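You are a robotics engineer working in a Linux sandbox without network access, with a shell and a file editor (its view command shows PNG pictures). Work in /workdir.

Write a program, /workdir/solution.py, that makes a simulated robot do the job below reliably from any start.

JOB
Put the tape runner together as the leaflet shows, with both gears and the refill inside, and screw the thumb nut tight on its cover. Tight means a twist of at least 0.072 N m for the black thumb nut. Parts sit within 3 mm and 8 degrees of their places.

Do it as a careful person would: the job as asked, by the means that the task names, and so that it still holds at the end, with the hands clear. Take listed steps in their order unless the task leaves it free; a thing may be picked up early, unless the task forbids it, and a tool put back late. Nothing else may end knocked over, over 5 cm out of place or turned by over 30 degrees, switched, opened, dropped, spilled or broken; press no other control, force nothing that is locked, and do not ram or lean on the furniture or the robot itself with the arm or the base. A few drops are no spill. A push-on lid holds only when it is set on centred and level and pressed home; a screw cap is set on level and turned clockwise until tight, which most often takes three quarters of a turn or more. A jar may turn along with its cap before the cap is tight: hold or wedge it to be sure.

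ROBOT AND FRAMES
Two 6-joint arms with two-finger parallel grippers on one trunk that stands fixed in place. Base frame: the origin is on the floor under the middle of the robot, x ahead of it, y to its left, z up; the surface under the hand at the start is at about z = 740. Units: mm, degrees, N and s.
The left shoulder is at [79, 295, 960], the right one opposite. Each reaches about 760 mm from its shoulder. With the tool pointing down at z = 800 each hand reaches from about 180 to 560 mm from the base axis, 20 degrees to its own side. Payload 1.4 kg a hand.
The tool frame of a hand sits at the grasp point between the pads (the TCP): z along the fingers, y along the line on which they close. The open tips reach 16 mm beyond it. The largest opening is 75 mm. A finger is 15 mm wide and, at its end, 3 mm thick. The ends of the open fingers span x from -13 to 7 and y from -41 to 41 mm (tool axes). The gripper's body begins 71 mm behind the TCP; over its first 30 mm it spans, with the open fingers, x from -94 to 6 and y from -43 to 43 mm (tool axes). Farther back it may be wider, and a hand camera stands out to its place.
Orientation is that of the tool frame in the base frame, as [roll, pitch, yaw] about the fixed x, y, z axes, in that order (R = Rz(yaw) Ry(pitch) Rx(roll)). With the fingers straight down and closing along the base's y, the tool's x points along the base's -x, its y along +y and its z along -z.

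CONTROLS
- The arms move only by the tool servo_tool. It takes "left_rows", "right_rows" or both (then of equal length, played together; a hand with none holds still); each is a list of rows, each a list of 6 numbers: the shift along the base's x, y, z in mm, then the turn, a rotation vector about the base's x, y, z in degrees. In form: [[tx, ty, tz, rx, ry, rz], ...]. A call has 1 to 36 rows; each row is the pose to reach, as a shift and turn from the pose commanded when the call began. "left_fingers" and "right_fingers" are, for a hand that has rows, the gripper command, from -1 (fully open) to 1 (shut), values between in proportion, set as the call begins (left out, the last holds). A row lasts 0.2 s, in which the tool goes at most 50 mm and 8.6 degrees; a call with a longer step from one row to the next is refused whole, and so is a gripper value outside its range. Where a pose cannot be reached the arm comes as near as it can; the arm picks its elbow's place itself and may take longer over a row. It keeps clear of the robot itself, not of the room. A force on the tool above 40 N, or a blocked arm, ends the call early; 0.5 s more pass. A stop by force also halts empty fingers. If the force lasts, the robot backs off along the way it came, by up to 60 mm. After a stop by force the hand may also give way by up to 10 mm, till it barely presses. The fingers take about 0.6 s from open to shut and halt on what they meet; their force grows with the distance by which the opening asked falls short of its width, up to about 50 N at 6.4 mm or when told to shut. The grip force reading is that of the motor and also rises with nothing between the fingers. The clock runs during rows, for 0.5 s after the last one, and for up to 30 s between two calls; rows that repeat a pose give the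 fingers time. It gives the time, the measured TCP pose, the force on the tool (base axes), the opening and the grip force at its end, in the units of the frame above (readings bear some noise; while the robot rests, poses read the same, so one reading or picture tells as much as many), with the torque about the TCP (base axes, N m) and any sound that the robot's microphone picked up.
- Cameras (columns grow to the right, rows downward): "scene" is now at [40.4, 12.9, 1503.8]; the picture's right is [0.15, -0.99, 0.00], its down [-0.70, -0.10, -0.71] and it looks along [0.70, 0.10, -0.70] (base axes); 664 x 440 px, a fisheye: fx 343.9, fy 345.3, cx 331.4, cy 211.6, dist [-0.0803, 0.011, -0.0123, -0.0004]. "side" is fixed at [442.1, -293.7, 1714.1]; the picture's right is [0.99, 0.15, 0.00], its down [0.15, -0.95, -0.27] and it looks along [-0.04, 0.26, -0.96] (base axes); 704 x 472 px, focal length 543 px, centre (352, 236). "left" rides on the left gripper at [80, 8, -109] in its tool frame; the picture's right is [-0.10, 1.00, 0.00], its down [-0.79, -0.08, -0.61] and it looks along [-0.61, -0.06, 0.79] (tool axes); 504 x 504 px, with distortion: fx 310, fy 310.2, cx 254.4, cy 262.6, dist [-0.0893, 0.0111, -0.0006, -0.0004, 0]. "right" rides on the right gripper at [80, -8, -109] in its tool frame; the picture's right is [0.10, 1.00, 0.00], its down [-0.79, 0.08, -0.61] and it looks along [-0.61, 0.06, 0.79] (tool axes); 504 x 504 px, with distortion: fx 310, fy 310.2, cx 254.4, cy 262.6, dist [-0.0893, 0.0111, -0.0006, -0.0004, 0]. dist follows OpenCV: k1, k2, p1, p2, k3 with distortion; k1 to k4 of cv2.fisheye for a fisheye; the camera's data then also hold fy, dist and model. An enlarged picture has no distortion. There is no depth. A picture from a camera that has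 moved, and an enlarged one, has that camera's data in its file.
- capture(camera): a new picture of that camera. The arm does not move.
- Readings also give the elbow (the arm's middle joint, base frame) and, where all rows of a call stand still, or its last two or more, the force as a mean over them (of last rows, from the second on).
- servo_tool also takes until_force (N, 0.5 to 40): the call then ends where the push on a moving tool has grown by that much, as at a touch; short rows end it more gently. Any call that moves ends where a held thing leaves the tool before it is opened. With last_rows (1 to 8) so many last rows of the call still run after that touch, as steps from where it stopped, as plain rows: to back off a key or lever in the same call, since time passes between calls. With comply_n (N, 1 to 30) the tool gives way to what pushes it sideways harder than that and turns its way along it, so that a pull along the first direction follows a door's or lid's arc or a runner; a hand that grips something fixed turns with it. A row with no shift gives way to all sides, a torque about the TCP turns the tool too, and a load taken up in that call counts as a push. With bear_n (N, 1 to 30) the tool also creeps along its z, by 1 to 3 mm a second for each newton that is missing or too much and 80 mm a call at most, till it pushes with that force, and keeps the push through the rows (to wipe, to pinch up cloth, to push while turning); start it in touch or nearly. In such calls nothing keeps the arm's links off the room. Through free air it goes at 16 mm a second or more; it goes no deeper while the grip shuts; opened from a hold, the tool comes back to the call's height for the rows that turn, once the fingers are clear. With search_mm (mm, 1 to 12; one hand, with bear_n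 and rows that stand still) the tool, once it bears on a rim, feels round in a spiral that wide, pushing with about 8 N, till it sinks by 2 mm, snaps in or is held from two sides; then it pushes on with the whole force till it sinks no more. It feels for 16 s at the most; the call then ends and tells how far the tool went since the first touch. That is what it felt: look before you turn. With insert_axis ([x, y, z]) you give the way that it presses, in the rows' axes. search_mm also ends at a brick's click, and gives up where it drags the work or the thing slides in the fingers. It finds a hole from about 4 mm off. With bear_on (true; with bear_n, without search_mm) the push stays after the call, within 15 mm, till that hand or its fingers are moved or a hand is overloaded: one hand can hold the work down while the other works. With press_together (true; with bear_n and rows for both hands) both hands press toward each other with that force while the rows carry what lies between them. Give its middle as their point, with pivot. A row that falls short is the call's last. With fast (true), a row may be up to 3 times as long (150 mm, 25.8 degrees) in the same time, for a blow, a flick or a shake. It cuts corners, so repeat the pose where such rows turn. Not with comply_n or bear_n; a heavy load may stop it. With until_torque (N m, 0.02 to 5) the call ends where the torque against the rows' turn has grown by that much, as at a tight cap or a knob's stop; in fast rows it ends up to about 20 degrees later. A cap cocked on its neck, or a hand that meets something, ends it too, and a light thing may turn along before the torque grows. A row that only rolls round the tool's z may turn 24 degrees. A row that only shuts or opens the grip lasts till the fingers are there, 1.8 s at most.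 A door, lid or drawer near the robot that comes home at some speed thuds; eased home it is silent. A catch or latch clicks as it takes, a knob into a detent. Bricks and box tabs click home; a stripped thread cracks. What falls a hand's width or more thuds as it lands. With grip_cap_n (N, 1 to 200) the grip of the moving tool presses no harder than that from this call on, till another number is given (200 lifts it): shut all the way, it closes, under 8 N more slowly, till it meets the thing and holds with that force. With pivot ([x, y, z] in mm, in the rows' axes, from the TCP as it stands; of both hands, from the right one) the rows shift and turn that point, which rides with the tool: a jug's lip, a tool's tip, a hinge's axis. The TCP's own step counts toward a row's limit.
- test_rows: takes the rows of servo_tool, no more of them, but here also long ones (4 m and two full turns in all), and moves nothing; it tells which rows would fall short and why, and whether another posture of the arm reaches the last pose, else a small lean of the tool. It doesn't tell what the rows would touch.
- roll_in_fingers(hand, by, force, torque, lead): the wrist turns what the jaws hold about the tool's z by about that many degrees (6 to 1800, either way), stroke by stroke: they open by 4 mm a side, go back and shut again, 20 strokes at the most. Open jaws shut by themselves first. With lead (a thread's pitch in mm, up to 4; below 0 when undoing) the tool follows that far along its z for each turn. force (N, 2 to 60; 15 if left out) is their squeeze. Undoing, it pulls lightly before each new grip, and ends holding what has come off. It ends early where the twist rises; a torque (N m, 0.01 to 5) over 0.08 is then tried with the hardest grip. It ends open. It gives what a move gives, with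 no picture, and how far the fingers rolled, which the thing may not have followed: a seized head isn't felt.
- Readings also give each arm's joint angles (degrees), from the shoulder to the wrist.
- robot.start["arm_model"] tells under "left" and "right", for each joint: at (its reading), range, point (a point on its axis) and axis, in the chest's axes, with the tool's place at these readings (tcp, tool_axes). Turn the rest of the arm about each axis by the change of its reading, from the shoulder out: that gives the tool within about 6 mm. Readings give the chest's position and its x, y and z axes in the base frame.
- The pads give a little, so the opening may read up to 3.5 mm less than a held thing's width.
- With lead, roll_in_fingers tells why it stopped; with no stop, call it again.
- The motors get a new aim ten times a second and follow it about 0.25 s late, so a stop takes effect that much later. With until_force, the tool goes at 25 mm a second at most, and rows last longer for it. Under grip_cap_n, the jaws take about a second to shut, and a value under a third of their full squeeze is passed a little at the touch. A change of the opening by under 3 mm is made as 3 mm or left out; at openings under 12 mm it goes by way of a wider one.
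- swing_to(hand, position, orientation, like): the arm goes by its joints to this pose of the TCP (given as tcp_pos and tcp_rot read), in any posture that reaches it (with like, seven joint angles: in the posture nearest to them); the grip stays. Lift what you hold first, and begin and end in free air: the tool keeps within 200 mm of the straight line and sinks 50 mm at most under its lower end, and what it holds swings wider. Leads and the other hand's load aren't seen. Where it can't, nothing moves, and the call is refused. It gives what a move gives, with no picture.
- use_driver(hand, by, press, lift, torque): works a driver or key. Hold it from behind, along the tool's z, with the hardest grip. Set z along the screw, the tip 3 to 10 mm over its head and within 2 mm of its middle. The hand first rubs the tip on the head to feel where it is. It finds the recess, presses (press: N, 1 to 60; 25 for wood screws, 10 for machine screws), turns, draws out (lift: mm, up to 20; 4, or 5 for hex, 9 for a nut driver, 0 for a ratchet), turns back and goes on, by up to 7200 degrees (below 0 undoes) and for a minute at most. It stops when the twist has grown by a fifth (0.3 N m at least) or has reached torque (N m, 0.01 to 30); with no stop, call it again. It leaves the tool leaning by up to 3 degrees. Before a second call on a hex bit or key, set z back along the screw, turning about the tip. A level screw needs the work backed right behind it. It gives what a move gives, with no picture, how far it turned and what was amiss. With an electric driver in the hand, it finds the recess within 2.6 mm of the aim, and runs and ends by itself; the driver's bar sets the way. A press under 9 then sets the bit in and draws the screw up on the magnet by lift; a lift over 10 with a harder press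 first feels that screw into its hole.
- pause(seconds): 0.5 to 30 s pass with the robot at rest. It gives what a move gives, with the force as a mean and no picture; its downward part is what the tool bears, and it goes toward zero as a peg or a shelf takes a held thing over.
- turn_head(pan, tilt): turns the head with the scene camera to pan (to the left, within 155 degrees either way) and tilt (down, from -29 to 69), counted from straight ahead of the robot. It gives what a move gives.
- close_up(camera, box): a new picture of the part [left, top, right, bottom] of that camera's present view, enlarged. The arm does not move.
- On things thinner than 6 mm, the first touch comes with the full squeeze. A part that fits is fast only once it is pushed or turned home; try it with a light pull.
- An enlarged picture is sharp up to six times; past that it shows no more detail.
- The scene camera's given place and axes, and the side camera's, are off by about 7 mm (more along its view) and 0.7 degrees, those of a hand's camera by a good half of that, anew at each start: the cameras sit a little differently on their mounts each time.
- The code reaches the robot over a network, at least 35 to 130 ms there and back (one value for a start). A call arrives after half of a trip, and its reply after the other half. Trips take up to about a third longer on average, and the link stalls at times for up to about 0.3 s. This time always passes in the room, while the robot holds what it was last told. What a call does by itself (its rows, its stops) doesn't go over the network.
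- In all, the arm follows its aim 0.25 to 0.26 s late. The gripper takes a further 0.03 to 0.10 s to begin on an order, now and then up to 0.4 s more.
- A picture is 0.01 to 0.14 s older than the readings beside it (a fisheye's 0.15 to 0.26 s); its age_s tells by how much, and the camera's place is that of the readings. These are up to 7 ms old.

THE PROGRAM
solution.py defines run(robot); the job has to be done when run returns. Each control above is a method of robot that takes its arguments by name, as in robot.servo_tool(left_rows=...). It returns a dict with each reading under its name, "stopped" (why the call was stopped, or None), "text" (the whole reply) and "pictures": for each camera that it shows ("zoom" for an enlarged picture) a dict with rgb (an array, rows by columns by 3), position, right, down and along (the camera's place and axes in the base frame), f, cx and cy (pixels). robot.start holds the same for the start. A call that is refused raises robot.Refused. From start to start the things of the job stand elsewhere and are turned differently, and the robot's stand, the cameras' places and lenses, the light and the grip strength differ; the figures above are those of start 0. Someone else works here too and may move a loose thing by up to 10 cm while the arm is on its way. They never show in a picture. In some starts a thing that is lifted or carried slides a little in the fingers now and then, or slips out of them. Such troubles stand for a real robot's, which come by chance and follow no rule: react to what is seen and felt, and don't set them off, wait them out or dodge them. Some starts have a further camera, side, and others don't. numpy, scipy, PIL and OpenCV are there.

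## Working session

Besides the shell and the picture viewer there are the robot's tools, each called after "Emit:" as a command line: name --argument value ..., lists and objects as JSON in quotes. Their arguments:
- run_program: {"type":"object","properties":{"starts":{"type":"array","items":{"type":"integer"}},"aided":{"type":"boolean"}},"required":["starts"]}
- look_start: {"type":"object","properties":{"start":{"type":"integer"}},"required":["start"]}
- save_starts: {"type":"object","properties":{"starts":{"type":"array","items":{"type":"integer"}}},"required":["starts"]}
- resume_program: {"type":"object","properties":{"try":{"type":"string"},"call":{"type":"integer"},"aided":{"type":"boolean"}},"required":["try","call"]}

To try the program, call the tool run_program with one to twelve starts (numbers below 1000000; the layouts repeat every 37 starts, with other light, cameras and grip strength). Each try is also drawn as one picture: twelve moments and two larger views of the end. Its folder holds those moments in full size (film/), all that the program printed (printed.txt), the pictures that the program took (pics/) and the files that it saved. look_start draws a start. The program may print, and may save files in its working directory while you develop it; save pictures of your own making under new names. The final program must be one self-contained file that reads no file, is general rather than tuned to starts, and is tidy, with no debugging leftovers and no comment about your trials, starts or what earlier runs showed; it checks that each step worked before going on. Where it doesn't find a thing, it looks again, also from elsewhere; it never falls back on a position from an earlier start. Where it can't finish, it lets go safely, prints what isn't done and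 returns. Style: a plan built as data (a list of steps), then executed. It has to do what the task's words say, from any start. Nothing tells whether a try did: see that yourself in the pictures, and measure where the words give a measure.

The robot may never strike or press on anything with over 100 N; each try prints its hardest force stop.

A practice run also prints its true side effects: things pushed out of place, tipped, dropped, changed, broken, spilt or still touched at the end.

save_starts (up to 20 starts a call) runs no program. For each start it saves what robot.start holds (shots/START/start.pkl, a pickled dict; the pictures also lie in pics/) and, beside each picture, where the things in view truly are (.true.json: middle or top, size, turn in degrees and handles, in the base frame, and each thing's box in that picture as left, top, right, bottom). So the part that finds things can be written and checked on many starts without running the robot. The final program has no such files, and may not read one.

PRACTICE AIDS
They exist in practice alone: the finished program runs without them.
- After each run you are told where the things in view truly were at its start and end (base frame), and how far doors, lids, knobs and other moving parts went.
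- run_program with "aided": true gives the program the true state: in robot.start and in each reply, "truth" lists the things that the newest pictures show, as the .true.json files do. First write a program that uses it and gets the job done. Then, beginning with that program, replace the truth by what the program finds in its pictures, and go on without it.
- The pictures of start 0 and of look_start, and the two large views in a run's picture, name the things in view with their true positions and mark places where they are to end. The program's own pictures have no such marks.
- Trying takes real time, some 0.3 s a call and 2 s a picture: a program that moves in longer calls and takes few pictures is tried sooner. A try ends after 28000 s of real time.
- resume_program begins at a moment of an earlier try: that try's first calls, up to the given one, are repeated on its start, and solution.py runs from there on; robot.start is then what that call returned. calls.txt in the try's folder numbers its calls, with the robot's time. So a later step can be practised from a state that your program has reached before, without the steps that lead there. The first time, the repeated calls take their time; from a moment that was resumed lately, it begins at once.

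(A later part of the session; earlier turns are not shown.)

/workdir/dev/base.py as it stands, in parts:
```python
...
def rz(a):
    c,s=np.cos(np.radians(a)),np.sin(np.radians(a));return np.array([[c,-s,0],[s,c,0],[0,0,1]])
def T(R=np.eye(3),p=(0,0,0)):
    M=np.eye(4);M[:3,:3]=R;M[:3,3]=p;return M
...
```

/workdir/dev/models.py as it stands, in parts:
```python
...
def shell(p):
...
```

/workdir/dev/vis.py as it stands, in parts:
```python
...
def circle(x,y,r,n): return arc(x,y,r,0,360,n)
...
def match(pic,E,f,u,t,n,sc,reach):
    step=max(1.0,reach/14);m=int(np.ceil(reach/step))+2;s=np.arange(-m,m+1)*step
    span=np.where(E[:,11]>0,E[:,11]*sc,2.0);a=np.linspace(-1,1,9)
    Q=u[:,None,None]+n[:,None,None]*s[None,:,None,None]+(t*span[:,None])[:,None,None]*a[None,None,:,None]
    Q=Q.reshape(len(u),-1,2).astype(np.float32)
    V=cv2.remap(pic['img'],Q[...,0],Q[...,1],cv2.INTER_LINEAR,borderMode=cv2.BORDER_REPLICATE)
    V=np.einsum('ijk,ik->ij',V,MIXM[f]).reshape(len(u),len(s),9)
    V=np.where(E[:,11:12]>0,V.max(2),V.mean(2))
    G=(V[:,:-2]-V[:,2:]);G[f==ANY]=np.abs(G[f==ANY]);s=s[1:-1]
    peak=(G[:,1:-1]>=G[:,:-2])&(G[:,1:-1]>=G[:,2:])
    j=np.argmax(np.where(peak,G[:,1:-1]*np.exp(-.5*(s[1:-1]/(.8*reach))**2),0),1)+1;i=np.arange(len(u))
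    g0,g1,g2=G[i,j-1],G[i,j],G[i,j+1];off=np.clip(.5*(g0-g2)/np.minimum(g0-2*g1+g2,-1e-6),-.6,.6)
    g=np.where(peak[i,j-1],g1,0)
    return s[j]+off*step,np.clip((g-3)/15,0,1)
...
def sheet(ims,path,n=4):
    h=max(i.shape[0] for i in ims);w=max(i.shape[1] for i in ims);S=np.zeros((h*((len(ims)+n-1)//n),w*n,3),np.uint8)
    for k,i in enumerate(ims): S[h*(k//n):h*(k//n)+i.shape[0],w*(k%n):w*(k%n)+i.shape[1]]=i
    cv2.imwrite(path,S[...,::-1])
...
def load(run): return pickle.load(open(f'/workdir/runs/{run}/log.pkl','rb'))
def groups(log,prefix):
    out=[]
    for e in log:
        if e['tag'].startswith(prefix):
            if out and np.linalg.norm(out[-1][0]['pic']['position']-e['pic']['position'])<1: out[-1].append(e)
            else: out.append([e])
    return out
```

```bash
cd /workdir/dev; cat > a10.py <<'E'
from vis import *
for r in pickle.load(open('/workdir/runs/009_start38/tr.pkl','rb')): print(r)
ims=[]
for s in (37,38):
    L=load(f'009_start{s}')['log'];print(L[1]['box'],L[2]['box'],L[1]['pic']['f'])
    ims+=[L[0]['pic']['rgb'],L[2]['pic']['rgb'],L[1]['pic']['rgb']]
sheet(ims,'/workdir/v/f.png',3)
import glob,json
for s in range(37):
    t={}
    for f in glob.glob(f'/workdir/shots/{s}/**/*.true.json',recursive=True):
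        j=json.load(open(f));j=j['things'] if isinstance(j,dict) and 'things' in j else j
        for e in j: t[e['name']]=e
    b=t['runner parts board'];l=t.get('tape runner leaflet')
    if not l: continue
    R=rz(l['yaw'])
    d=[(R.T@(np.array(t[n]['centre'])-l['centre']))[1]+l['size'][1]/2 for n in ('teal runner cover','tape refill','small blue gear') if n in t]
    print(s,(rz(b['yaw']).T@(np.array(l['centre'])-b['centre']))[:2].round(),l['yaw']-b['yaw'],np.round(d),end=' | ')
print(l)
E
python a10.py
```

```text
{'stopped': None, 'text': 'every row is in reach', 'every row is in reach': '', 'truth': [{'name': 'large red gear', 'centre': [359.0, 141.0, 756.0], 'size': [37.0, 37.0, 14.0], 'yaw': 165.0, 'tilt': 0, 'foot_top_z': [749.0, 763.0]}, {'name': 'small blue gear', 'centre': [397.0, -253.0, 747.0], 'size': [23.0, 23.0, 14.0], 'yaw': -143.0, 'tilt': 0, 'foot_top_z': [740.0, 754.0]}, {'name': 'tape refill', 'centre': [549.0, 152.0, 745.0], 'size': [109.0, 38.0, 10.0], 'yaw': -96.0, 'tilt': 0, 'foot_top_z': [740.0, 750.0]}, {'name': 'teal runner cover', 'centre': [510.0, -111.0, 758.0], 'size': [110.0, 54.0, 18.0], 'yaw': -55.0, 'tilt': 0, 'foot_top_z': [749.0, 767.0]}, {'name': 'black thumb nut', 'centre': [313.0, 59.0, 754.0], 'size': [22.0, 22.0, 10.0], 'yaw': -23.0, 'tilt': 0, 'foot_top_z': [749.0, 759.0]}, {'name': 'red foam heart', 'centre': [537.0, -489.0, 754.0], 'size': [44.0, 31.0, 6.0], 'yaw': -90.0, 'tilt': 0, 'foot_top_z': [751.0, 758.0]}, {'name': 'foam sticker f', 'centre': [540.0, -423.0, 754.0], 'size': [29.0, 40.0, 7.0], 'yaw': -90.0, 'tilt': 0, 'foot_top_z': [751.0, 758.0]}, {'name': 'foam sticker o', 'centre': [540.0, -555.0, 754.0], 'size': [33.0, 40.0, 7.0], 'yaw': -90.0, 'tilt': 0, 'foot_top_z': [751.0, 758.0]}, {'name': 'foam sticker c',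 'centre': [618.0, -489.0, 754.0], 'size': [33.0, 40.0, 7.0], 'yaw': -90.0, 'tilt': 0, 'foot_top_z': [751.0, 758.0]}, {'name': 'foam sticker p', 'centre': [618.0, -423.0, 754.0], 'size': [31.0, 40.0, 7.0], 'yaw': -90.0, 'tilt': 0, 'foot_top_z': [751.0, 758.0]}, {'name': 'foam sticker n', 'centre': [618.0, -555.0, 754.0], 'size': [33.0, 40.0, 7.0], 'yaw': -90.0, 'tilt': 0, 'foot_top_z': [751.0, 758.0]}, {'name': 'runner parts board', 'centre': [395.0, 80.0, 747.0], 'size': [500.0, 260.0, 15.0], 'yaw': -90.0, 'tilt': 0, 'foot_top_z': [740.0, 755.0]}]}
{'stopped': None, 'text': "right hand would fall short: row 1 (row 1: the arm would meet the robot's body; short by 83.0 mm and 11.0 degrees; no clear posture reaches the last pose from here; it does with the tool turned by [11.0, 11.0, 0.0] degrees about the base axes)", 'right hand would fall short': "row 1 (row 1: the arm would meet the robot's body; short by 83.0 mm and 11.0 degrees; no clear posture reaches the last pose from here; it does with the tool turned by [11.0, 11.0, 0.0] degrees about the base axes)", 'truth': [{'name': 'large red gear', 'centre': [359.0, 141.0, 756.0], 'size': [37.0, 37.0, 14.0], 'yaw': 165.0, 'tilt': 0, 'foot_top_z': [749.0, 763.0]}, {'name': 'small blue gear', 'centre': [397.0, -253.0, 747.0], 'size': [23.0, 23.0, 14.0], 'yaw': -143.0, 'tilt': 0, 'foot_top_z': [740.0, 754.0]}, {'name': 'tape refill', 'centre': [549.0, 152.0, 745.0], 'size': [109.0, 38.0, 10.0], 'yaw': -96.0, 'tilt': 0, 'foot_top_z': [740.0, 750.0]}, {'name': 'teal runner cover', 'centre': [510.0, -111.0, 758.0], 'size': [110.0, 54.0, 18.0], 'yaw': -55.0, 'tilt': 0, 'foot_top_z': [749.0, 767.0]}, {'name': 'black thumb nut', 'centre': [313.0, 59.0, 754.0], 'size': [22.0, 22.0, 10.0], 'yaw': -23.0, 'tilt': 0, 'foot_top_z': [749.0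, 759.0]}, {'name': 'red foam heart', 'centre': [537.0, -489.0, 754.0], 'size': [44.0, 31.0, 6.0], 'yaw': -90.0, 'tilt': 0, 'foot_top_z': [751.0, 758.0]}, {'name': 'foam sticker f', 'centre': [540.0, -423.0, 754.0], 'size': [29.0, 40.0, 7.0], 'yaw': -90.0, 'tilt': 0, 'foot_top_z': [751.0, 758.0]}, {'name': 'foam sticker o', 'centre': [540.0, -555.0, 754.0], 'size': [33.0, 40.0, 7.0], 'yaw': -90.0, 'tilt': 0, 'foot_top_z': [751.0, 758.0]}, {'name': 'foam sticker c', 'centre': [618.0, -489.0, 754.0], 'size': [33.0, 40.0, 7.0], 'yaw': -90.0, 'tilt': 0, 'foot_top_z': [751.0, 758.0]}, {'name': 'foam sticker p', 'centre': [618.0, -423.0, 754.0], 'size': [31.0, 40.0, 7.0], 'yaw': -90.0, 'tilt': 0, 'foot_top_z': [751.0, 758.0]}, {'name': 'foam sticker n', 'centre': [618.0, -555.0, 754.0], 'size': [33.0, 40.0, 7.0], 'yaw': -90.0, 'tilt': 0, 'foot_top_z': [751.0, 758.0]}, {'name': 'runner parts board', 'centre': [395.0, 80.0, 747.0], 'size': [500.0, 260.0, 15.0], 'yaw': -90.0, 'tilt': 0, 'foot_top_z': [740.0, 755.0]}]}
{'stopped': None, 'text': "right hand would fall short: row 1 (row 1: the arm can't take that pose from this posture; short by 201.0 mm and 21.0 degrees; no clear posture reaches the last pose from here)", 'right hand would fall short': "row 1 (row 1: the arm can't take that pose from this posture; short by 201.0 mm and 21.0 degrees; no clear posture reaches the last pose from here)", 'truth': [{'name': 'large red gear', 'centre': [359.0, 141.0, 756.0], 'size': [37.0, 37.0, 14.0], 'yaw': 165.0, 'tilt': 0, 'foot_top_z': [749.0, 763.0]}, {'name': 'small blue gear', 'centre': [397.0, -253.0, 747.0], 'size': [23.0, 23.0, 14.0], 'yaw': -143.0, 'tilt': 0, 'foot_top_z': [740.0, 754.0]}, {'name': 'tape refill', 'centre': [549.0, 152.0, 745.0], 'size': [109.0, 38.0, 10.0], 'yaw':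 -96.0, 'tilt': 0, 'foot_top_z': [740.0, 750.0]}, {'name': 'teal runner cover', 'centre': [510.0, -111.0, 758.0], 'size': [110.0, 54.0, 18.0], 'yaw': -55.0, 'tilt': 0, 'foot_top_z': [749.0, 767.0]}, {'name': 'black thumb nut', 'centre': [313.0, 59.0, 754.0], 'size': [22.0, 22.0, 10.0], 'yaw': -23.0, 'tilt': 0, 'foot_top_z': [749.0, 759.0]}, {'name': 'red foam heart', 'centre': [537.0, -489.0, 754.0], 'size': [44.0, 31.0, 6.0], 'yaw': -90.0, 'tilt': 0, 'foot_top_z': [751.0, 758.0]}, {'name': 'foam sticker f', 'centre': [540.0, -423.0, 754.0], 'size': [29.0, 40.0, 7.0], 'yaw': -90.0, 'tilt': 0, 'foot_top_z': [751.0, 758.0]}, {'name': 'foam sticker o', 'centre': [540.0, -555.0, 754.0], 'size': [33.0, 40.0, 7.0], 'yaw': -90.0, 'tilt': 0, 'foot_top_z': [751.0, 758.0]}, {'name': 'foam sticker c', 'centre': [618.0, -489.0, 754.0], 'size': [33.0, 40.0, 7.0], 'yaw': -90.0, 'tilt': 0, 'foot_top_z': [751.0, 758.0]}, {'name': 'foam sticker p', 'centre': [618.0, -423.0, 754.0], 'size': [31.0, 40.0, 7.0], 'yaw': -90.0, 'tilt': 0, 'foot_top_z': [751.0, 758.0]}, {'name': 'foam sticker n', 'centre': [618.0, -555.0, 754.0], 'size': [33.0, 40.0, 7.0], 'yaw': -90.0, 'tilt': 0, 'foot_top_z': [751.0, 758.0]}, {'name': 'runner parts board', 'centre': [395.0, 80.0, 747.0], 'size': [500.0, 260.0, 15.0], 'yaw': -90.0, 'tilt': 0, 'foot_top_z': [740.0, 755.0]}]}
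[308, 138, 516, 346] [139, 139, 346, 345] 898.5
[307, 137, 516, 346] [139, 138, 346, 345] 894.7
0 [-57. 303.] -3.0 [ -64. -149. -294.] | 1 [  4. 313.] -6.0 [ -81.  -70. -178.] | 8 [-68. 311.] 0.0 [-100. -122. -330.] | 9 [-114.  293.] -1.0 [-131.  -93. -333.] | Traceback (most recent call last):
  File "/workdir/dev/a10.py", line 14, in <module>
    b=t['runner parts board'];l=t.get('tape runner leaflet')
      ~^^^^^^^^^^^^^^^^^^^^^^
KeyError: 'runner parts board'
```

View /workdir/v/f.png

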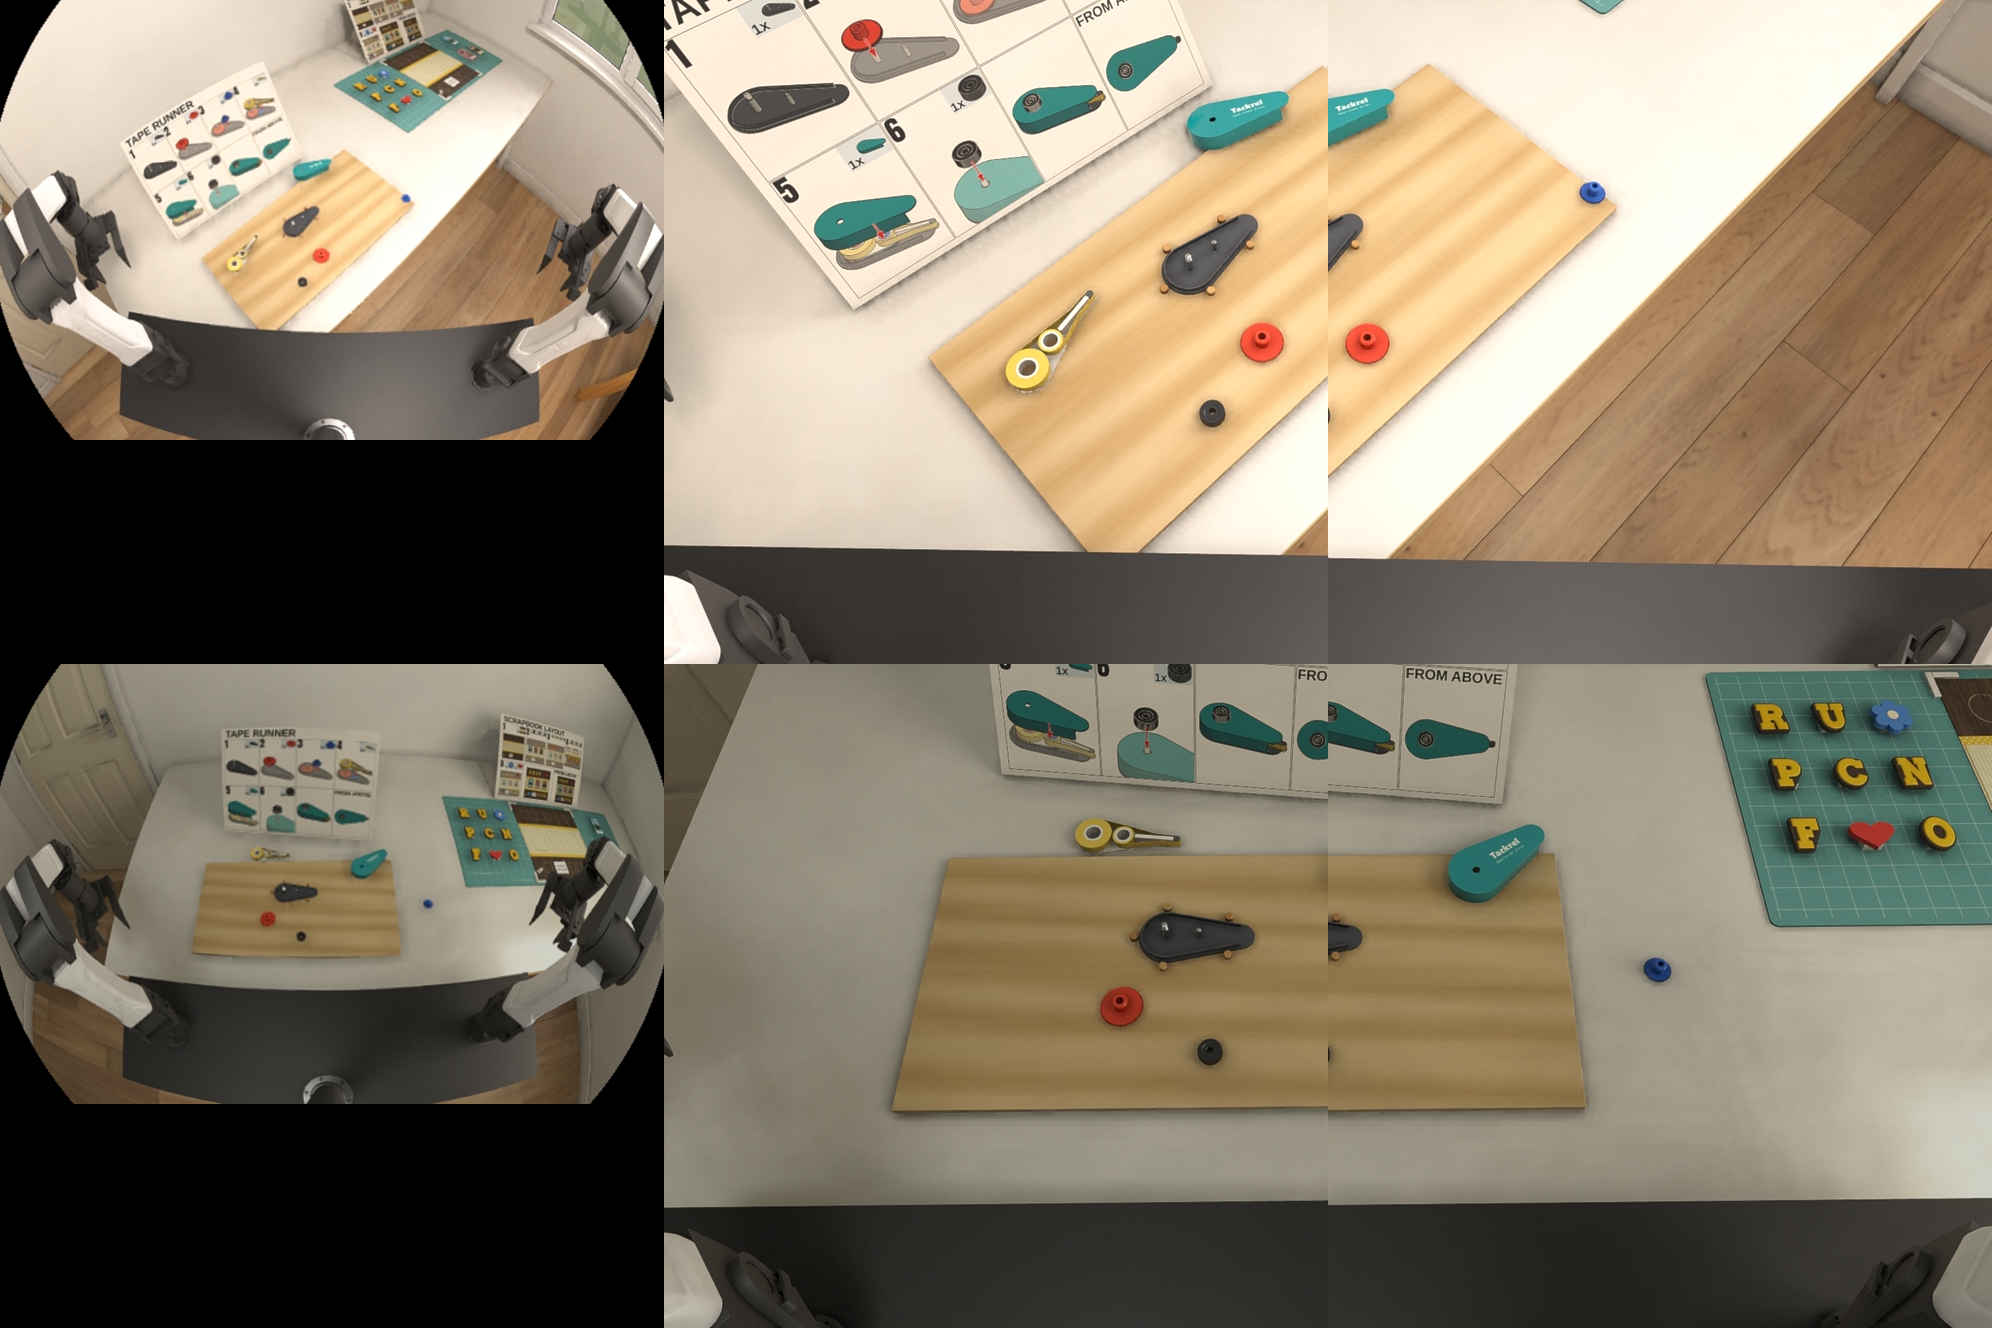

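```bash
mkdir -p /workdir/src; cd /workdir/src; df -h /workdir | tail -1
cat > p1_geometry.py <<'E'
"""Put the tape runner together: red gear, blue gear, refill, cover, thumb nut.

The head camera finds the parts.  Each arm calibrates itself against the shell, so that
poses are kept in one level frame that is tied to the shell.  Hand cameras measure the
parts, lying or held, by fitting edge models.  Units are mm, degrees and N.
"""
import itertools
from dataclasses import dataclass, field

import cv2
import numpy as np
from scipy.optimize import least_squares
from scipy.spatial.transform import Rotation


class Trouble(Exception):
    """An action did not work out, and the step has to be tried again."""


# ----------------------------------------------------------------------------- geometry

def cos_sin(angle):
    return np.cos(np.radians(angle)), np.sin(np.radians(angle))


def rot_x(angle):
    c, s = cos_sin(angle)
    return np.array([[1, 0, 0], [0, c, -s], [0, s, c]])


def rot_y(angle):
    c, s = cos_sin(angle)
    return np.array([[c, 0, s], [0, 1, 0], [-s, 0, c]])


def rot_z(angle):
    c, s = cos_sin(angle)
    return np.array([[c, -s, 0], [s, c, 0], [0, 0, 1]])


def pose(rotation=np.eye(3), at=(0, 0, 0)):
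    matrix = np.eye(4)
    matrix[:3, :3], matrix[:3, 3] = rotation, at
    return matrix


def invert(frame):
    return pose(frame[:3, :3].T, -frame[:3, :3].T @ frame[:3, 3])


def apply(frame, points):
    return np.asarray(points, float) @ frame[:3, :3].T + frame[:3, 3]


def moved(frame, shift=(0, 0, 0), turn=(0, 0, 0)):
    """The frame shifted, and turned about its own origin, in the outer axes."""
    return pose(Rotation.from_rotvec(turn, degrees=True).as_matrix() @ frame[:3, :3], frame[:3, 3] + shift)


def raised(frame, height):
    return pose(frame[:3, :3], frame[:3, 3] + [0, 0, height])


def difference(goal, frame):
    """Shift and rotation vector that take the frame to the goal."""
    turn = Rotation.from_matrix(goal[:3, :3] @ frame[:3, :3].T).as_rotvec(degrees=True)
    return np.r_[goal[:3, 3] - frame[:3, 3], turn]


def tilt_of(frame):
    return np.degrees(np.arccos(np.clip(frame[2, 2], -1, 1)))


def bearing(vector):
    return np.degrees(np.arctan2(vector[1], vector[0]))


E
cat > p2_parts.py <<'E'
# -------------------------------------------------------------------------------- parts

# An edge is known by the colour mix that is higher on its inner side; "any" has no sign.
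MIXES = {"red": (1, -1, 0), "blue": (-1, 0, 1), "teal": (-1, .6, .4), "yellow": (0, 1, -1),
         "white": (0, 0, 1), "black": (-.2, -.8, 0), "light": (.33, .34, .33),
         "dim": (-.33, -.34, -.33), "any": (.33, .34, .33)}
MIX_INDEX = {None: -1, **{name: index for index, name in enumerate(MIXES)}}
MIX_WEIGHTS = np.array(list(MIXES.values()), np.float32)


def arc(x, radius, count, start=0, end=360):
    """Points and outward normals of an arc about (x, 0)."""
    normals = np.column_stack(cos_sin(start + (end - start) * (np.arange(count) + .5) / count))
    return np.c_[normals * radius + [x, 0], normals]


def teardrop(back, length, nose, count, reach=None):
    """Outline round two circles; with reach, it is open and its sides end at that share."""
    angle = np.degrees(np.arccos((back - nose) / length))
    pieces = [arc(0, back, 3 * count, angle, 360 - angle)]
    if reach is None:
        pieces.append(arc(length, nose, count, -angle, angle))
    share = (reach or 1) * (np.arange(2 * count)[:, None] + .5) / (2 * count)
    for normal in (np.array(cos_sin(angle)), np.array(cos_sin(-angle))):
        points = (1 - share) * back * normal + share * (nose * normal + [length, 0])
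        pieces.append(np.c_[points, np.tile(normal, (2 * count, 1))])
    return np.vstack(pieces)


def bar(start, end, half_width, count):
    return np.array([[x, side * half_width, 0, side] for side in (1, -1) for x in np.linspace(start, end, count)])


def rim(outline, z, near, far, teeth=0):
    """Edge samples: point, normal, tangent, mix on the near and the far side, half a tooth pitch."""
    return np.array([[x, y, z, nx, ny, 0, -ny, nx, 0, MIX_INDEX[near], MIX_INDEX[far], teeth]
                     for x, y, nx, ny in outline])


@dataclass(eq=False)
class Part:
    """The origin lies in the underside, on the main bore; x points to the nose."""
    name: str
    colour: str
    rims: list                # edges that are fixed to the part
    solids: list              # (x, radius, length, end radius, bottom, top)
    flanks: list = field(default_factory=list)  # (x, radius, bottom, top, mix) of upright cylinders
    round: bool = True
    grip_width: float = 0
    grip_floor: float = 0     # the finger tips stay above this height on the part
    grip_force: float = 20
    grip_skews: tuple = (0,)  # turns of the fingers from square across an oblong part
    seat: tuple = (0, 0, 0)   # its place on the shell
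    guide: float = 0          # height over the seat at which it first meets a stud or hub

    @property
    def radius(self):
        return self.solids[0][1]

    @property
    def height(self):
        return max(solid[5] for solid in self.solids)

    def shell_points(self):
        """For each solid, points round its bottom and top."""
        for x, radius, length, end, bottom, top in self.solids:
            ring = np.vstack([arc(x, radius, 20), arc(x + length, end, 12)])[:, :2]
            yield np.vstack([np.c_[ring, np.full(len(ring), z)] for z in (bottom, top)])

    def points(self):
        return np.vstack(list(self.shell_points()))

    def middle(self):
        points = self.points()
        return (points.min(0) + points.max(0)) / 2

    def span(self):
        return np.ptp(self.points()[:, 0])

    def distance(self, points):
        """Signed distance of points, given in the part's frame, from its solids."""
        gaps = []
        for x, radius, length, end, bottom, top in self.solids:
            along, across = points[..., 0] - x, np.abs(points[..., 1])
            taper = (radius - end) / length if length else 0
            foot = np.clip(along - across * taper / np.sqrt(1 - taper ** 2), 0, length)
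            sideways = np.hypot(along - foot, across) - (radius - taper * foot)
            gaps.append(np.maximum(sideways, np.maximum(bottom - points[..., 2], points[..., 2] - top)))
        return np.min(gaps, 0)

    def edges(self, eye):
        """The edge samples that are in sight from the eye, and the mix of each."""
        rows = list(self.rims)
        for x, radius, bottom, top, mix in self.flanks:
            sight = eye[:2] - [x, 0]
            spread = np.degrees(np.arccos(min(1, radius / np.hypot(*sight))))
            for c, s in (cos_sin(bearing(sight) + spread), cos_sin(bearing(sight) - spread)):
                rows.append([[x + radius * c, radius * s, z, c, s, 0, 0, 0, 1, MIX_INDEX[mix], MIX_INDEX[mix], 0]
                             for z in np.linspace(bottom, top, 6)])
        rows = np.vstack(rows)
        rays = eye - rows[:, :3]
        mixes = np.where((rays * rows[:, 3:6]).sum(1) > 0, rows[:, 9], rows[:, 10]).astype(int)
        rays /= np.linalg.norm(rays, axis=1, keepdims=True)
        probes = rows[:, None, :3] + rays[:, None] * np.geomspace(1, 45, 16)[:, None]
        seen = (mixes >= 0) & (self.distance(probes).min(1) > -.2)
        return rows[seen], mixes[seen]


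def gear(name, colour, radius, hub, bore, **details):
    rims = [rim(arc(0, radius, 80), 0, colour, None, 1), rim(arc(0, radius, 80), 3, None, colour, 1),
            rim(arc(0, bore, 40), 14, "dim", "dim"), rim(arc(0, hub, 30), 12.8, "any", "any"),
            rim(arc(0, hub - 1.2, 24), 14, "any", "any"), rim(arc(0, hub, 24), 3, "any", None)]
    solids = [(0, radius, 0, radius, 0, 3), (0, hub, 0, hub, 3, 12.8), (0, hub - 1.2, 0, hub - 1.2, 3, 14)]
    return Part(name, colour, rims, solids, [(0, hub, 4, 12, "any")], grip_width=2 * hub, grip_floor=5, **details)


SHELL = Part(
    "shell", "black",
    [rim(teardrop(27, 70.2, 12.96, 14), 0, "black", None), rim(teardrop(27, 70.2, 12.96, 14), 2.46, None, "black"),
     rim(teardrop(24.47, 70.2, 10.54, 12, .85), 7.2, "any", "black"),
     rim(teardrop(23.11, 70.2, 9.18, 12, .85), 7.2, "any", "any"),
     rim(arc(31.15, 2.2, 20), 15.2, "light", "light"), rim(arc(0, 3, 24), 19.6, "light", None)],
    [(0, 27, 70.2, 12.96, 0, 2.46), (0, 24.47, 62, 12, 2, 7.2), (0, 3, 0, 3, 2, 19.6), (0, 2.5, 0, 2.5, 19, 27.4),
     (31.15, 2.2, 0, 2.2, 2, 15.2)],
    [(0, 2.55, 22, 25, "light"), (0, 3, 9, 17.5, "any"), (31.15, 2.2, 8, 13, "any")], round=False)
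RED_GEAR = gear("red gear", "red", 19.5, 7, 3.5, seat=(0, 0, 2.5), guide=25)
BLUE_GEAR = gear("blue gear", "blue", 12.6, 6, 2.7, seat=(31, 0, 2.5), guide=14.5)
REFILL = Part(
    "refill", "yellow",
    [rim(arc(0, 18.41, 70), 10, "any", "yellow"), rim(arc(0, 18.41, 40, 85, 300), 1.5, "yellow", None),
     rim(arc(0, 9.77, 44), 10, "white", "white"), rim(arc(0, 7.56, 36), 10, "dim", "dim"),
     rim(arc(31, 10.87, 44), 10, "any", "yellow"), rim(arc(31, 8.76, 40), 10, "white", "white"),
     rim(arc(31, 6.56, 32), 10, "dim", "dim"), rim(arc(86.07, 3.62, 24), 9.84, "black", "black"),
     rim(bar(46, 79, 2.12, 14), 10, "any", "white")],
    [(0, 18.41, 0, 18.41, 0, 10), (31, 10.87, 0, 10.87, 0, 10), (44, 3.6, 42, 3.6, 0, 9.8)],
    round=False, grip_width=36.8, grip_floor=3.5, grip_skews=(0, 10, -10, 25, 40), seat=(0, 0, 5.5), guide=11)
COVER = Part(
    "cover", "teal",
    [rim(teardrop(27, 70.3, 12.8, 18), 17.7, "any", "teal"), rim(teardrop(27.05, 70.3, 13, 18, .78), 0, "teal", None),
     rim(arc(0, 3.6, 30), 17.7, "any", "any")],
    [(0, 27, 70.3, 12.8, 15.7, 17.7), (0, 27, 44, 18, 0, 17.7)],
    round=False, grip_width=54, grip_floor=7, grip_skews=(0, 8, -8, 25, -25, 42, -42), seat=(0, 0, 2.5), guide=9.5)
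NUT = Part(
    "thumb nut", "black",
    [rim(arc(0, 11, 70), 10, None, "black", .8), rim(arc(0, 11, 70), 0, "black", None, .8),
     rim(arc(0, 3.4, 24), 10, "any", "any"), rim(arc(0, 2.8, 24), 9.4, None, "any"),
     rim(arc(0, 6.9, 40), 10, "any", "any"), rim(arc(0, 10.7, 60), 10, "any", None)],
    [(0, 11, 0, 11, 0, 10)], [(0, 11, 1, 9, "black")],
    grip_width=22, grip_floor=2.5, seat=(0, 0, 20.2), guide=7.2)

BOARD_TOP, BOARD_THICKNESS = 749, 9
BOARD_MIDDLE, BOARD_HALF = np.array([24, -35]), np.array([250, 130])  # in the shell's frame
LEAFLET_FOOT = 150                                                     # along the shell's y


E
cat > p3_vision.py <<'E'
# ------------------------------------------------------------------------------- vision

def camera_pose(data):
    return pose(np.column_stack([data["right"], data["down"], data["along"]]), data["position"])


def raw_pixels(lens, camera, points):
    """Where points show in a camera's plain, distorted picture."""
    seen = apply(invert(camera), points)
    plane = seen[:, :2] / np.maximum(seen[:, 2:], 1)
    radius = np.linalg.norm(plane, axis=1, keepdims=True) + 1e-9
    k = lens.get("dist", (0, 0, 0, 0))
    if lens.get("model") == "fisheye":
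        angle = np.arctan(radius)
        plane *= angle / radius * (1 + sum(k[i] * angle ** (2 * i + 2) for i in range(4)))
    else:
        plane *= 1 + k[0] * radius ** 2 + k[1] * radius ** 4
    return plane * [lens["f"], lens.get("fy", lens["f"])] + [lens["cx"], lens["cy"]]


def box_round(lens, camera, points):
    """A square box inside the plain picture that holds the points."""
    pixels, size = raw_pixels(lens, camera, points), np.array(lens["rgb"].shape[1::-1])
    side = int(np.clip(np.ptp(pixels, axis=0).max(), size[0] / 6, size.min()))
    corner = np.clip((pixels.min(0) + pixels.max(0) - side) / 2, 0, size - side).astype(int)
    return [int(value) for value in (*corner, *(corner + side))]


class Picture:
    """An enlarged picture, with its camera's pose and a mask of what is hidden."""

    def __init__(self, data, camera):
        self.camera, self.f, self.centre = camera, data["f"], np.array([data["cx"], data["cy"]])
        self.plain = cv2.GaussianBlur(data["rgb"].astype(np.float32), (0, 0), .8)
        self.logs = 100 * np.log(self.plain + 12)
        self.size = np.array(self.plain.shape[1::-1])
        self.hidden = np.zeros(self.plain.shape[:2], np.uint8)

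    def project(self, points):
        seen = apply(invert(self.camera), points)
        return seen[..., :2] / np.maximum(seen[..., 2:], 1) * self.f + self.centre

    def hide(self, hulls, margin=1.2):
        """Leave out of all fits what lies behind these convex point sets."""
        for points in hulls:
            outline = cv2.convexHull(np.clip(self.project(points), -2e4, 2e4).astype(np.int32))
            depth = apply(invert(self.camera), points)[:, 2].max()
            cv2.fillConvexPoly(self.hidden, outline, 1)
            cv2.polylines(self.hidden, [outline], True, 1, max(1, int(2 * margin * self.f / depth)))
        return self


class Outline:
    """The visible edge samples of a part at some pose, as they lie in a picture."""

    def __init__(self, part, picture, place, faint=True):
        rows, mixes = part.edges(apply(invert(place), picture.camera[:3, 3]))
        pixels = picture.project(apply(place, rows[:, :3]))
        keep = ((pixels > 4) & (pixels < picture.size - 5)).all(1) & (faint | (mixes != MIX_INDEX["any"]))
        keep[keep] = picture.hidden[pixels[keep, 1].astype(int), pixels[keep, 0].astype(int)] == 0
        rows, self.mixes, self.pixels = rows[keep], mixes[keep], pixels[keep]
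        self.picture, self.points, self.share = picture, rows[:, :3], keep.mean()
        outward, along = (100 * (picture.project(apply(place, self.points + .01 * rows[:, k:k + 3])) - self.pixels)
                          for k in (3, 6))
        scale = np.linalg.norm(along, axis=1, keepdims=True)
        self.tangents = along / scale
        self.normals = self.tangents[:, ::-1] * [1, -1]
        self.normals *= np.sign((outward * self.normals).sum(1, keepdims=True))
        self.teeth = rows[:, 11:] * scale

    def match(self, image, reach):
        """For each sample, how far along its normal the picture's edge lies, and how clear it is."""
        step = max(1, reach / 14)
        count = int(np.ceil(reach / step)) + 2
        offsets = np.arange(-count, count + 1) * step
        spread = self.tangents * np.where(self.teeth > 0, self.teeth, 2)
        grid = (self.pixels[:, None, None] + self.normals[:, None, None] * offsets[:, None, None]
                + spread[:, None, None] * np.linspace(-1, 1, 9)[:, None]).reshape(len(spread), -1, 2)
        colours = cv2.remap(image, grid.astype(np.float32), None, cv2.INTER_LINEAR, borderMode=cv2.BORDER_REPLICATE)
        values = np.einsum("ijk,ik->ij", colours, MIX_WEIGHTS[self.mixes]).reshape(len(spread), -1, 9)
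        values = np.where(self.teeth > 0, values.max(2), values.mean(2))
        drop = values[:, :-2] - values[:, 2:]
        drop = np.where(self.mixes[:, None] == MIX_INDEX["any"], np.abs(drop), drop)
        before, here, after, offsets = drop[:, :-2], drop[:, 1:-1], drop[:, 2:], offsets[2:-2]
        peaks = np.where((here >= before) & (here >= after), here, 0)
        best = np.arange(len(spread)), np.argmax(peaks * np.exp(-.5 * (offsets / (.8 * reach)) ** 2), 1)
        bend = np.minimum(before[best] - 2 * here[best] + after[best], -1e-6)
        fine = np.clip(.5 * (before[best] - after[best]) / bend, -.6, .6)
        return offsets[best[1]] + fine * step, np.clip((peaks[best] - 3) / 12, 0, 1)


def align(part, picture, place, reach, turns=(0,)):
    """Shift the part across the view, and turn it, to where its colours agree best."""
    mixed = cv2.GaussianBlur(picture.logs, (0, 0), 2) @ MIX_WEIGHTS.T
    depth = apply(invert(picture.camera), place[:3, 3])[2]
    steps = np.arange(-int(reach * picture.f / depth / 4), int(reach * picture.f / depth / 4) + 1) * 4
    shifts = np.stack(np.meshgrid(steps, steps), -1).reshape(-1, 1, 2)
    best_score, best = -np.inf, place
    for turn in turns:
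        turned = place @ pose(rot_z(turn))
        outline = Outline(part, picture, turned, faint=False)
        if len(outline.pixels) < 20:
            continue
        some = slice(None, None, max(1, len(outline.pixels) // 80))
        sides = []
        for side in (-4, 4):
            at = np.clip((outline.pixels + side * outline.normals)[some].astype(int) + shifts, 0, picture.size - 1)
            sides.append(mixed[at[..., 1], at[..., 0], outline.mixes[some]])
        scores = np.clip(sides[0] - sides[1], -25, 40).mean(1)
        if scores.max() > best_score:
            shift = picture.camera[:3, :2] @ shifts[scores.argmax(), 0] * depth / picture.f
            best_score, best = scores.max(), moved(turned, shift)
    return best


def refine(part, picture, place, prior, doubt, reaches=(20, 14, 10, 6, 6, 4, 3, 3)):
    """Fit the part's pose to the picture's edges.  Doubt is the prior's spread: sideways,
    in height, in tilt and in yaw.  Returns the pose and the share of edges that were met."""
    stiffness = 1 / np.array(doubt, float)[[0, 0, 1, 2, 2, 3]] ** 2
    for reach in reaches:
        outline = Outline(part, picture, place, faint=reach < 5)
        if len(outline.pixels) < 20:
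            return prior, 0
        offsets, clarity = outline.match(picture.plain if reach < 5 else picture.logs, reach)
        found = outline.pixels + outline.normals * offsets[:, None]
        for narrowing in (1, .7, .5, .4, .35):
            points = apply(place, outline.points)
            seen = apply(invert(picture.camera), points)
            slope = np.c_[outline.normals, -(outline.normals * seen[:, :2]).sum(1) / seen[:, 2]]
            slope = (slope * picture.f / seen[:, 2:]) @ picture.camera[:3, :3].T
            jacobian = np.c_[slope, np.radians(np.cross(points - place[:3, 3], slope))]
            misses = ((found - picture.project(points)) * outline.normals).sum(1)
            weights = clarity / (1 + (misses / (reach * narrowing + .3)) ** 2) ** 2 / (reach + 1) ** 2 * 4
            step = np.linalg.solve(jacobian.T @ (jacobian * weights[:, None]) + np.diag(stiffness),
                                   jacobian.T @ (weights * misses) + stiffness * difference(prior, place))
            place = moved(place, step[:3], step[3:])
    return place, float((clarity * (np.abs(misses) < 1.5)).mean())


def search(part, picture, guesses, reach, doubt, turns=(0,)):
    """The best fit that grows from any of the guessed poses."""
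    fits = []
    for guess in guesses:
        start = align(part, picture, guess, reach, turns)
        fits.append(refine(part, picture, start, pose(start[:3, :3], guess[:3, 3]), doubt))
    return max(fits, key=lambda fit: fit[1])


def standing_out(logs, colour):
    """A map that is high where the picture has a part's colour."""
    r, g, b = np.moveaxis(logs, -1, 0)
    return {"red": r - np.maximum(g, b), "blue": b - np.maximum(r, g), "teal": np.minimum(g, b) - r,
            "yellow": 2 * np.minimum(r, g) - r - b, "black": -np.maximum(np.maximum(r, g), b)}[colour]


def blobs(top_view, part, allowed, count):
    """Cells of a top view, 1 mm each, where a patch of the part's colour and size lies."""
    reach = int(part.radius * 1.3 + 10)
    radii = np.hypot(*np.mgrid[-reach:reach + 1, -reach:reach + 1])
    inner, outer = radii < .85 * part.radius, (radii > 1.3 * part.radius + 2) & (radii <= reach)
    kernel = (inner / inner.sum() - outer / outer.sum()).astype(np.float32)
    score = np.where(allowed, cv2.filter2D(standing_out(top_view, part.colour), -1, kernel), 0)
    cells, least = [], max(8, .4 * score.max())
    while len(cells) < count and score.max() > least:
        row, column = np.unravel_index(score.argmax(), score.shape)
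        cells.append((row, column))
        cv2.circle(score, (int(column), int(row)), int(2.2 * part.radius), 0, -1)
    return cells


def finger_tip(picture, expected):
    """The pixel at the top of the dark finger whose flank passes the expected points."""
    grey = picture.plain.mean(2)
    on_finger = np.clip(picture.project(expected), 0, picture.size - 1).astype(int)
    shade = grey[on_finger[:, 1], on_finger[:, 0]]
    dark, backdrop = shade.min(), np.median(grey[:len(grey) // 6])
    if backdrop < 1.5 * dark:
        return None
    _, labels = cv2.connectedComponents((grey < dark + .45 * (backdrop - dark)).astype(np.uint8))
    column, row = on_finger[shade.argmin()]
    rows, columns = np.nonzero(labels == labels[row, column])
    top = rows <= rows.min() + .2 * picture.f / 140
    return np.array([columns[top].mean(), rows.min() - .5]) if rows.min() > 2 else None


E
```

```text
/dev/vda        252G  1.9G   80G   3% /
```

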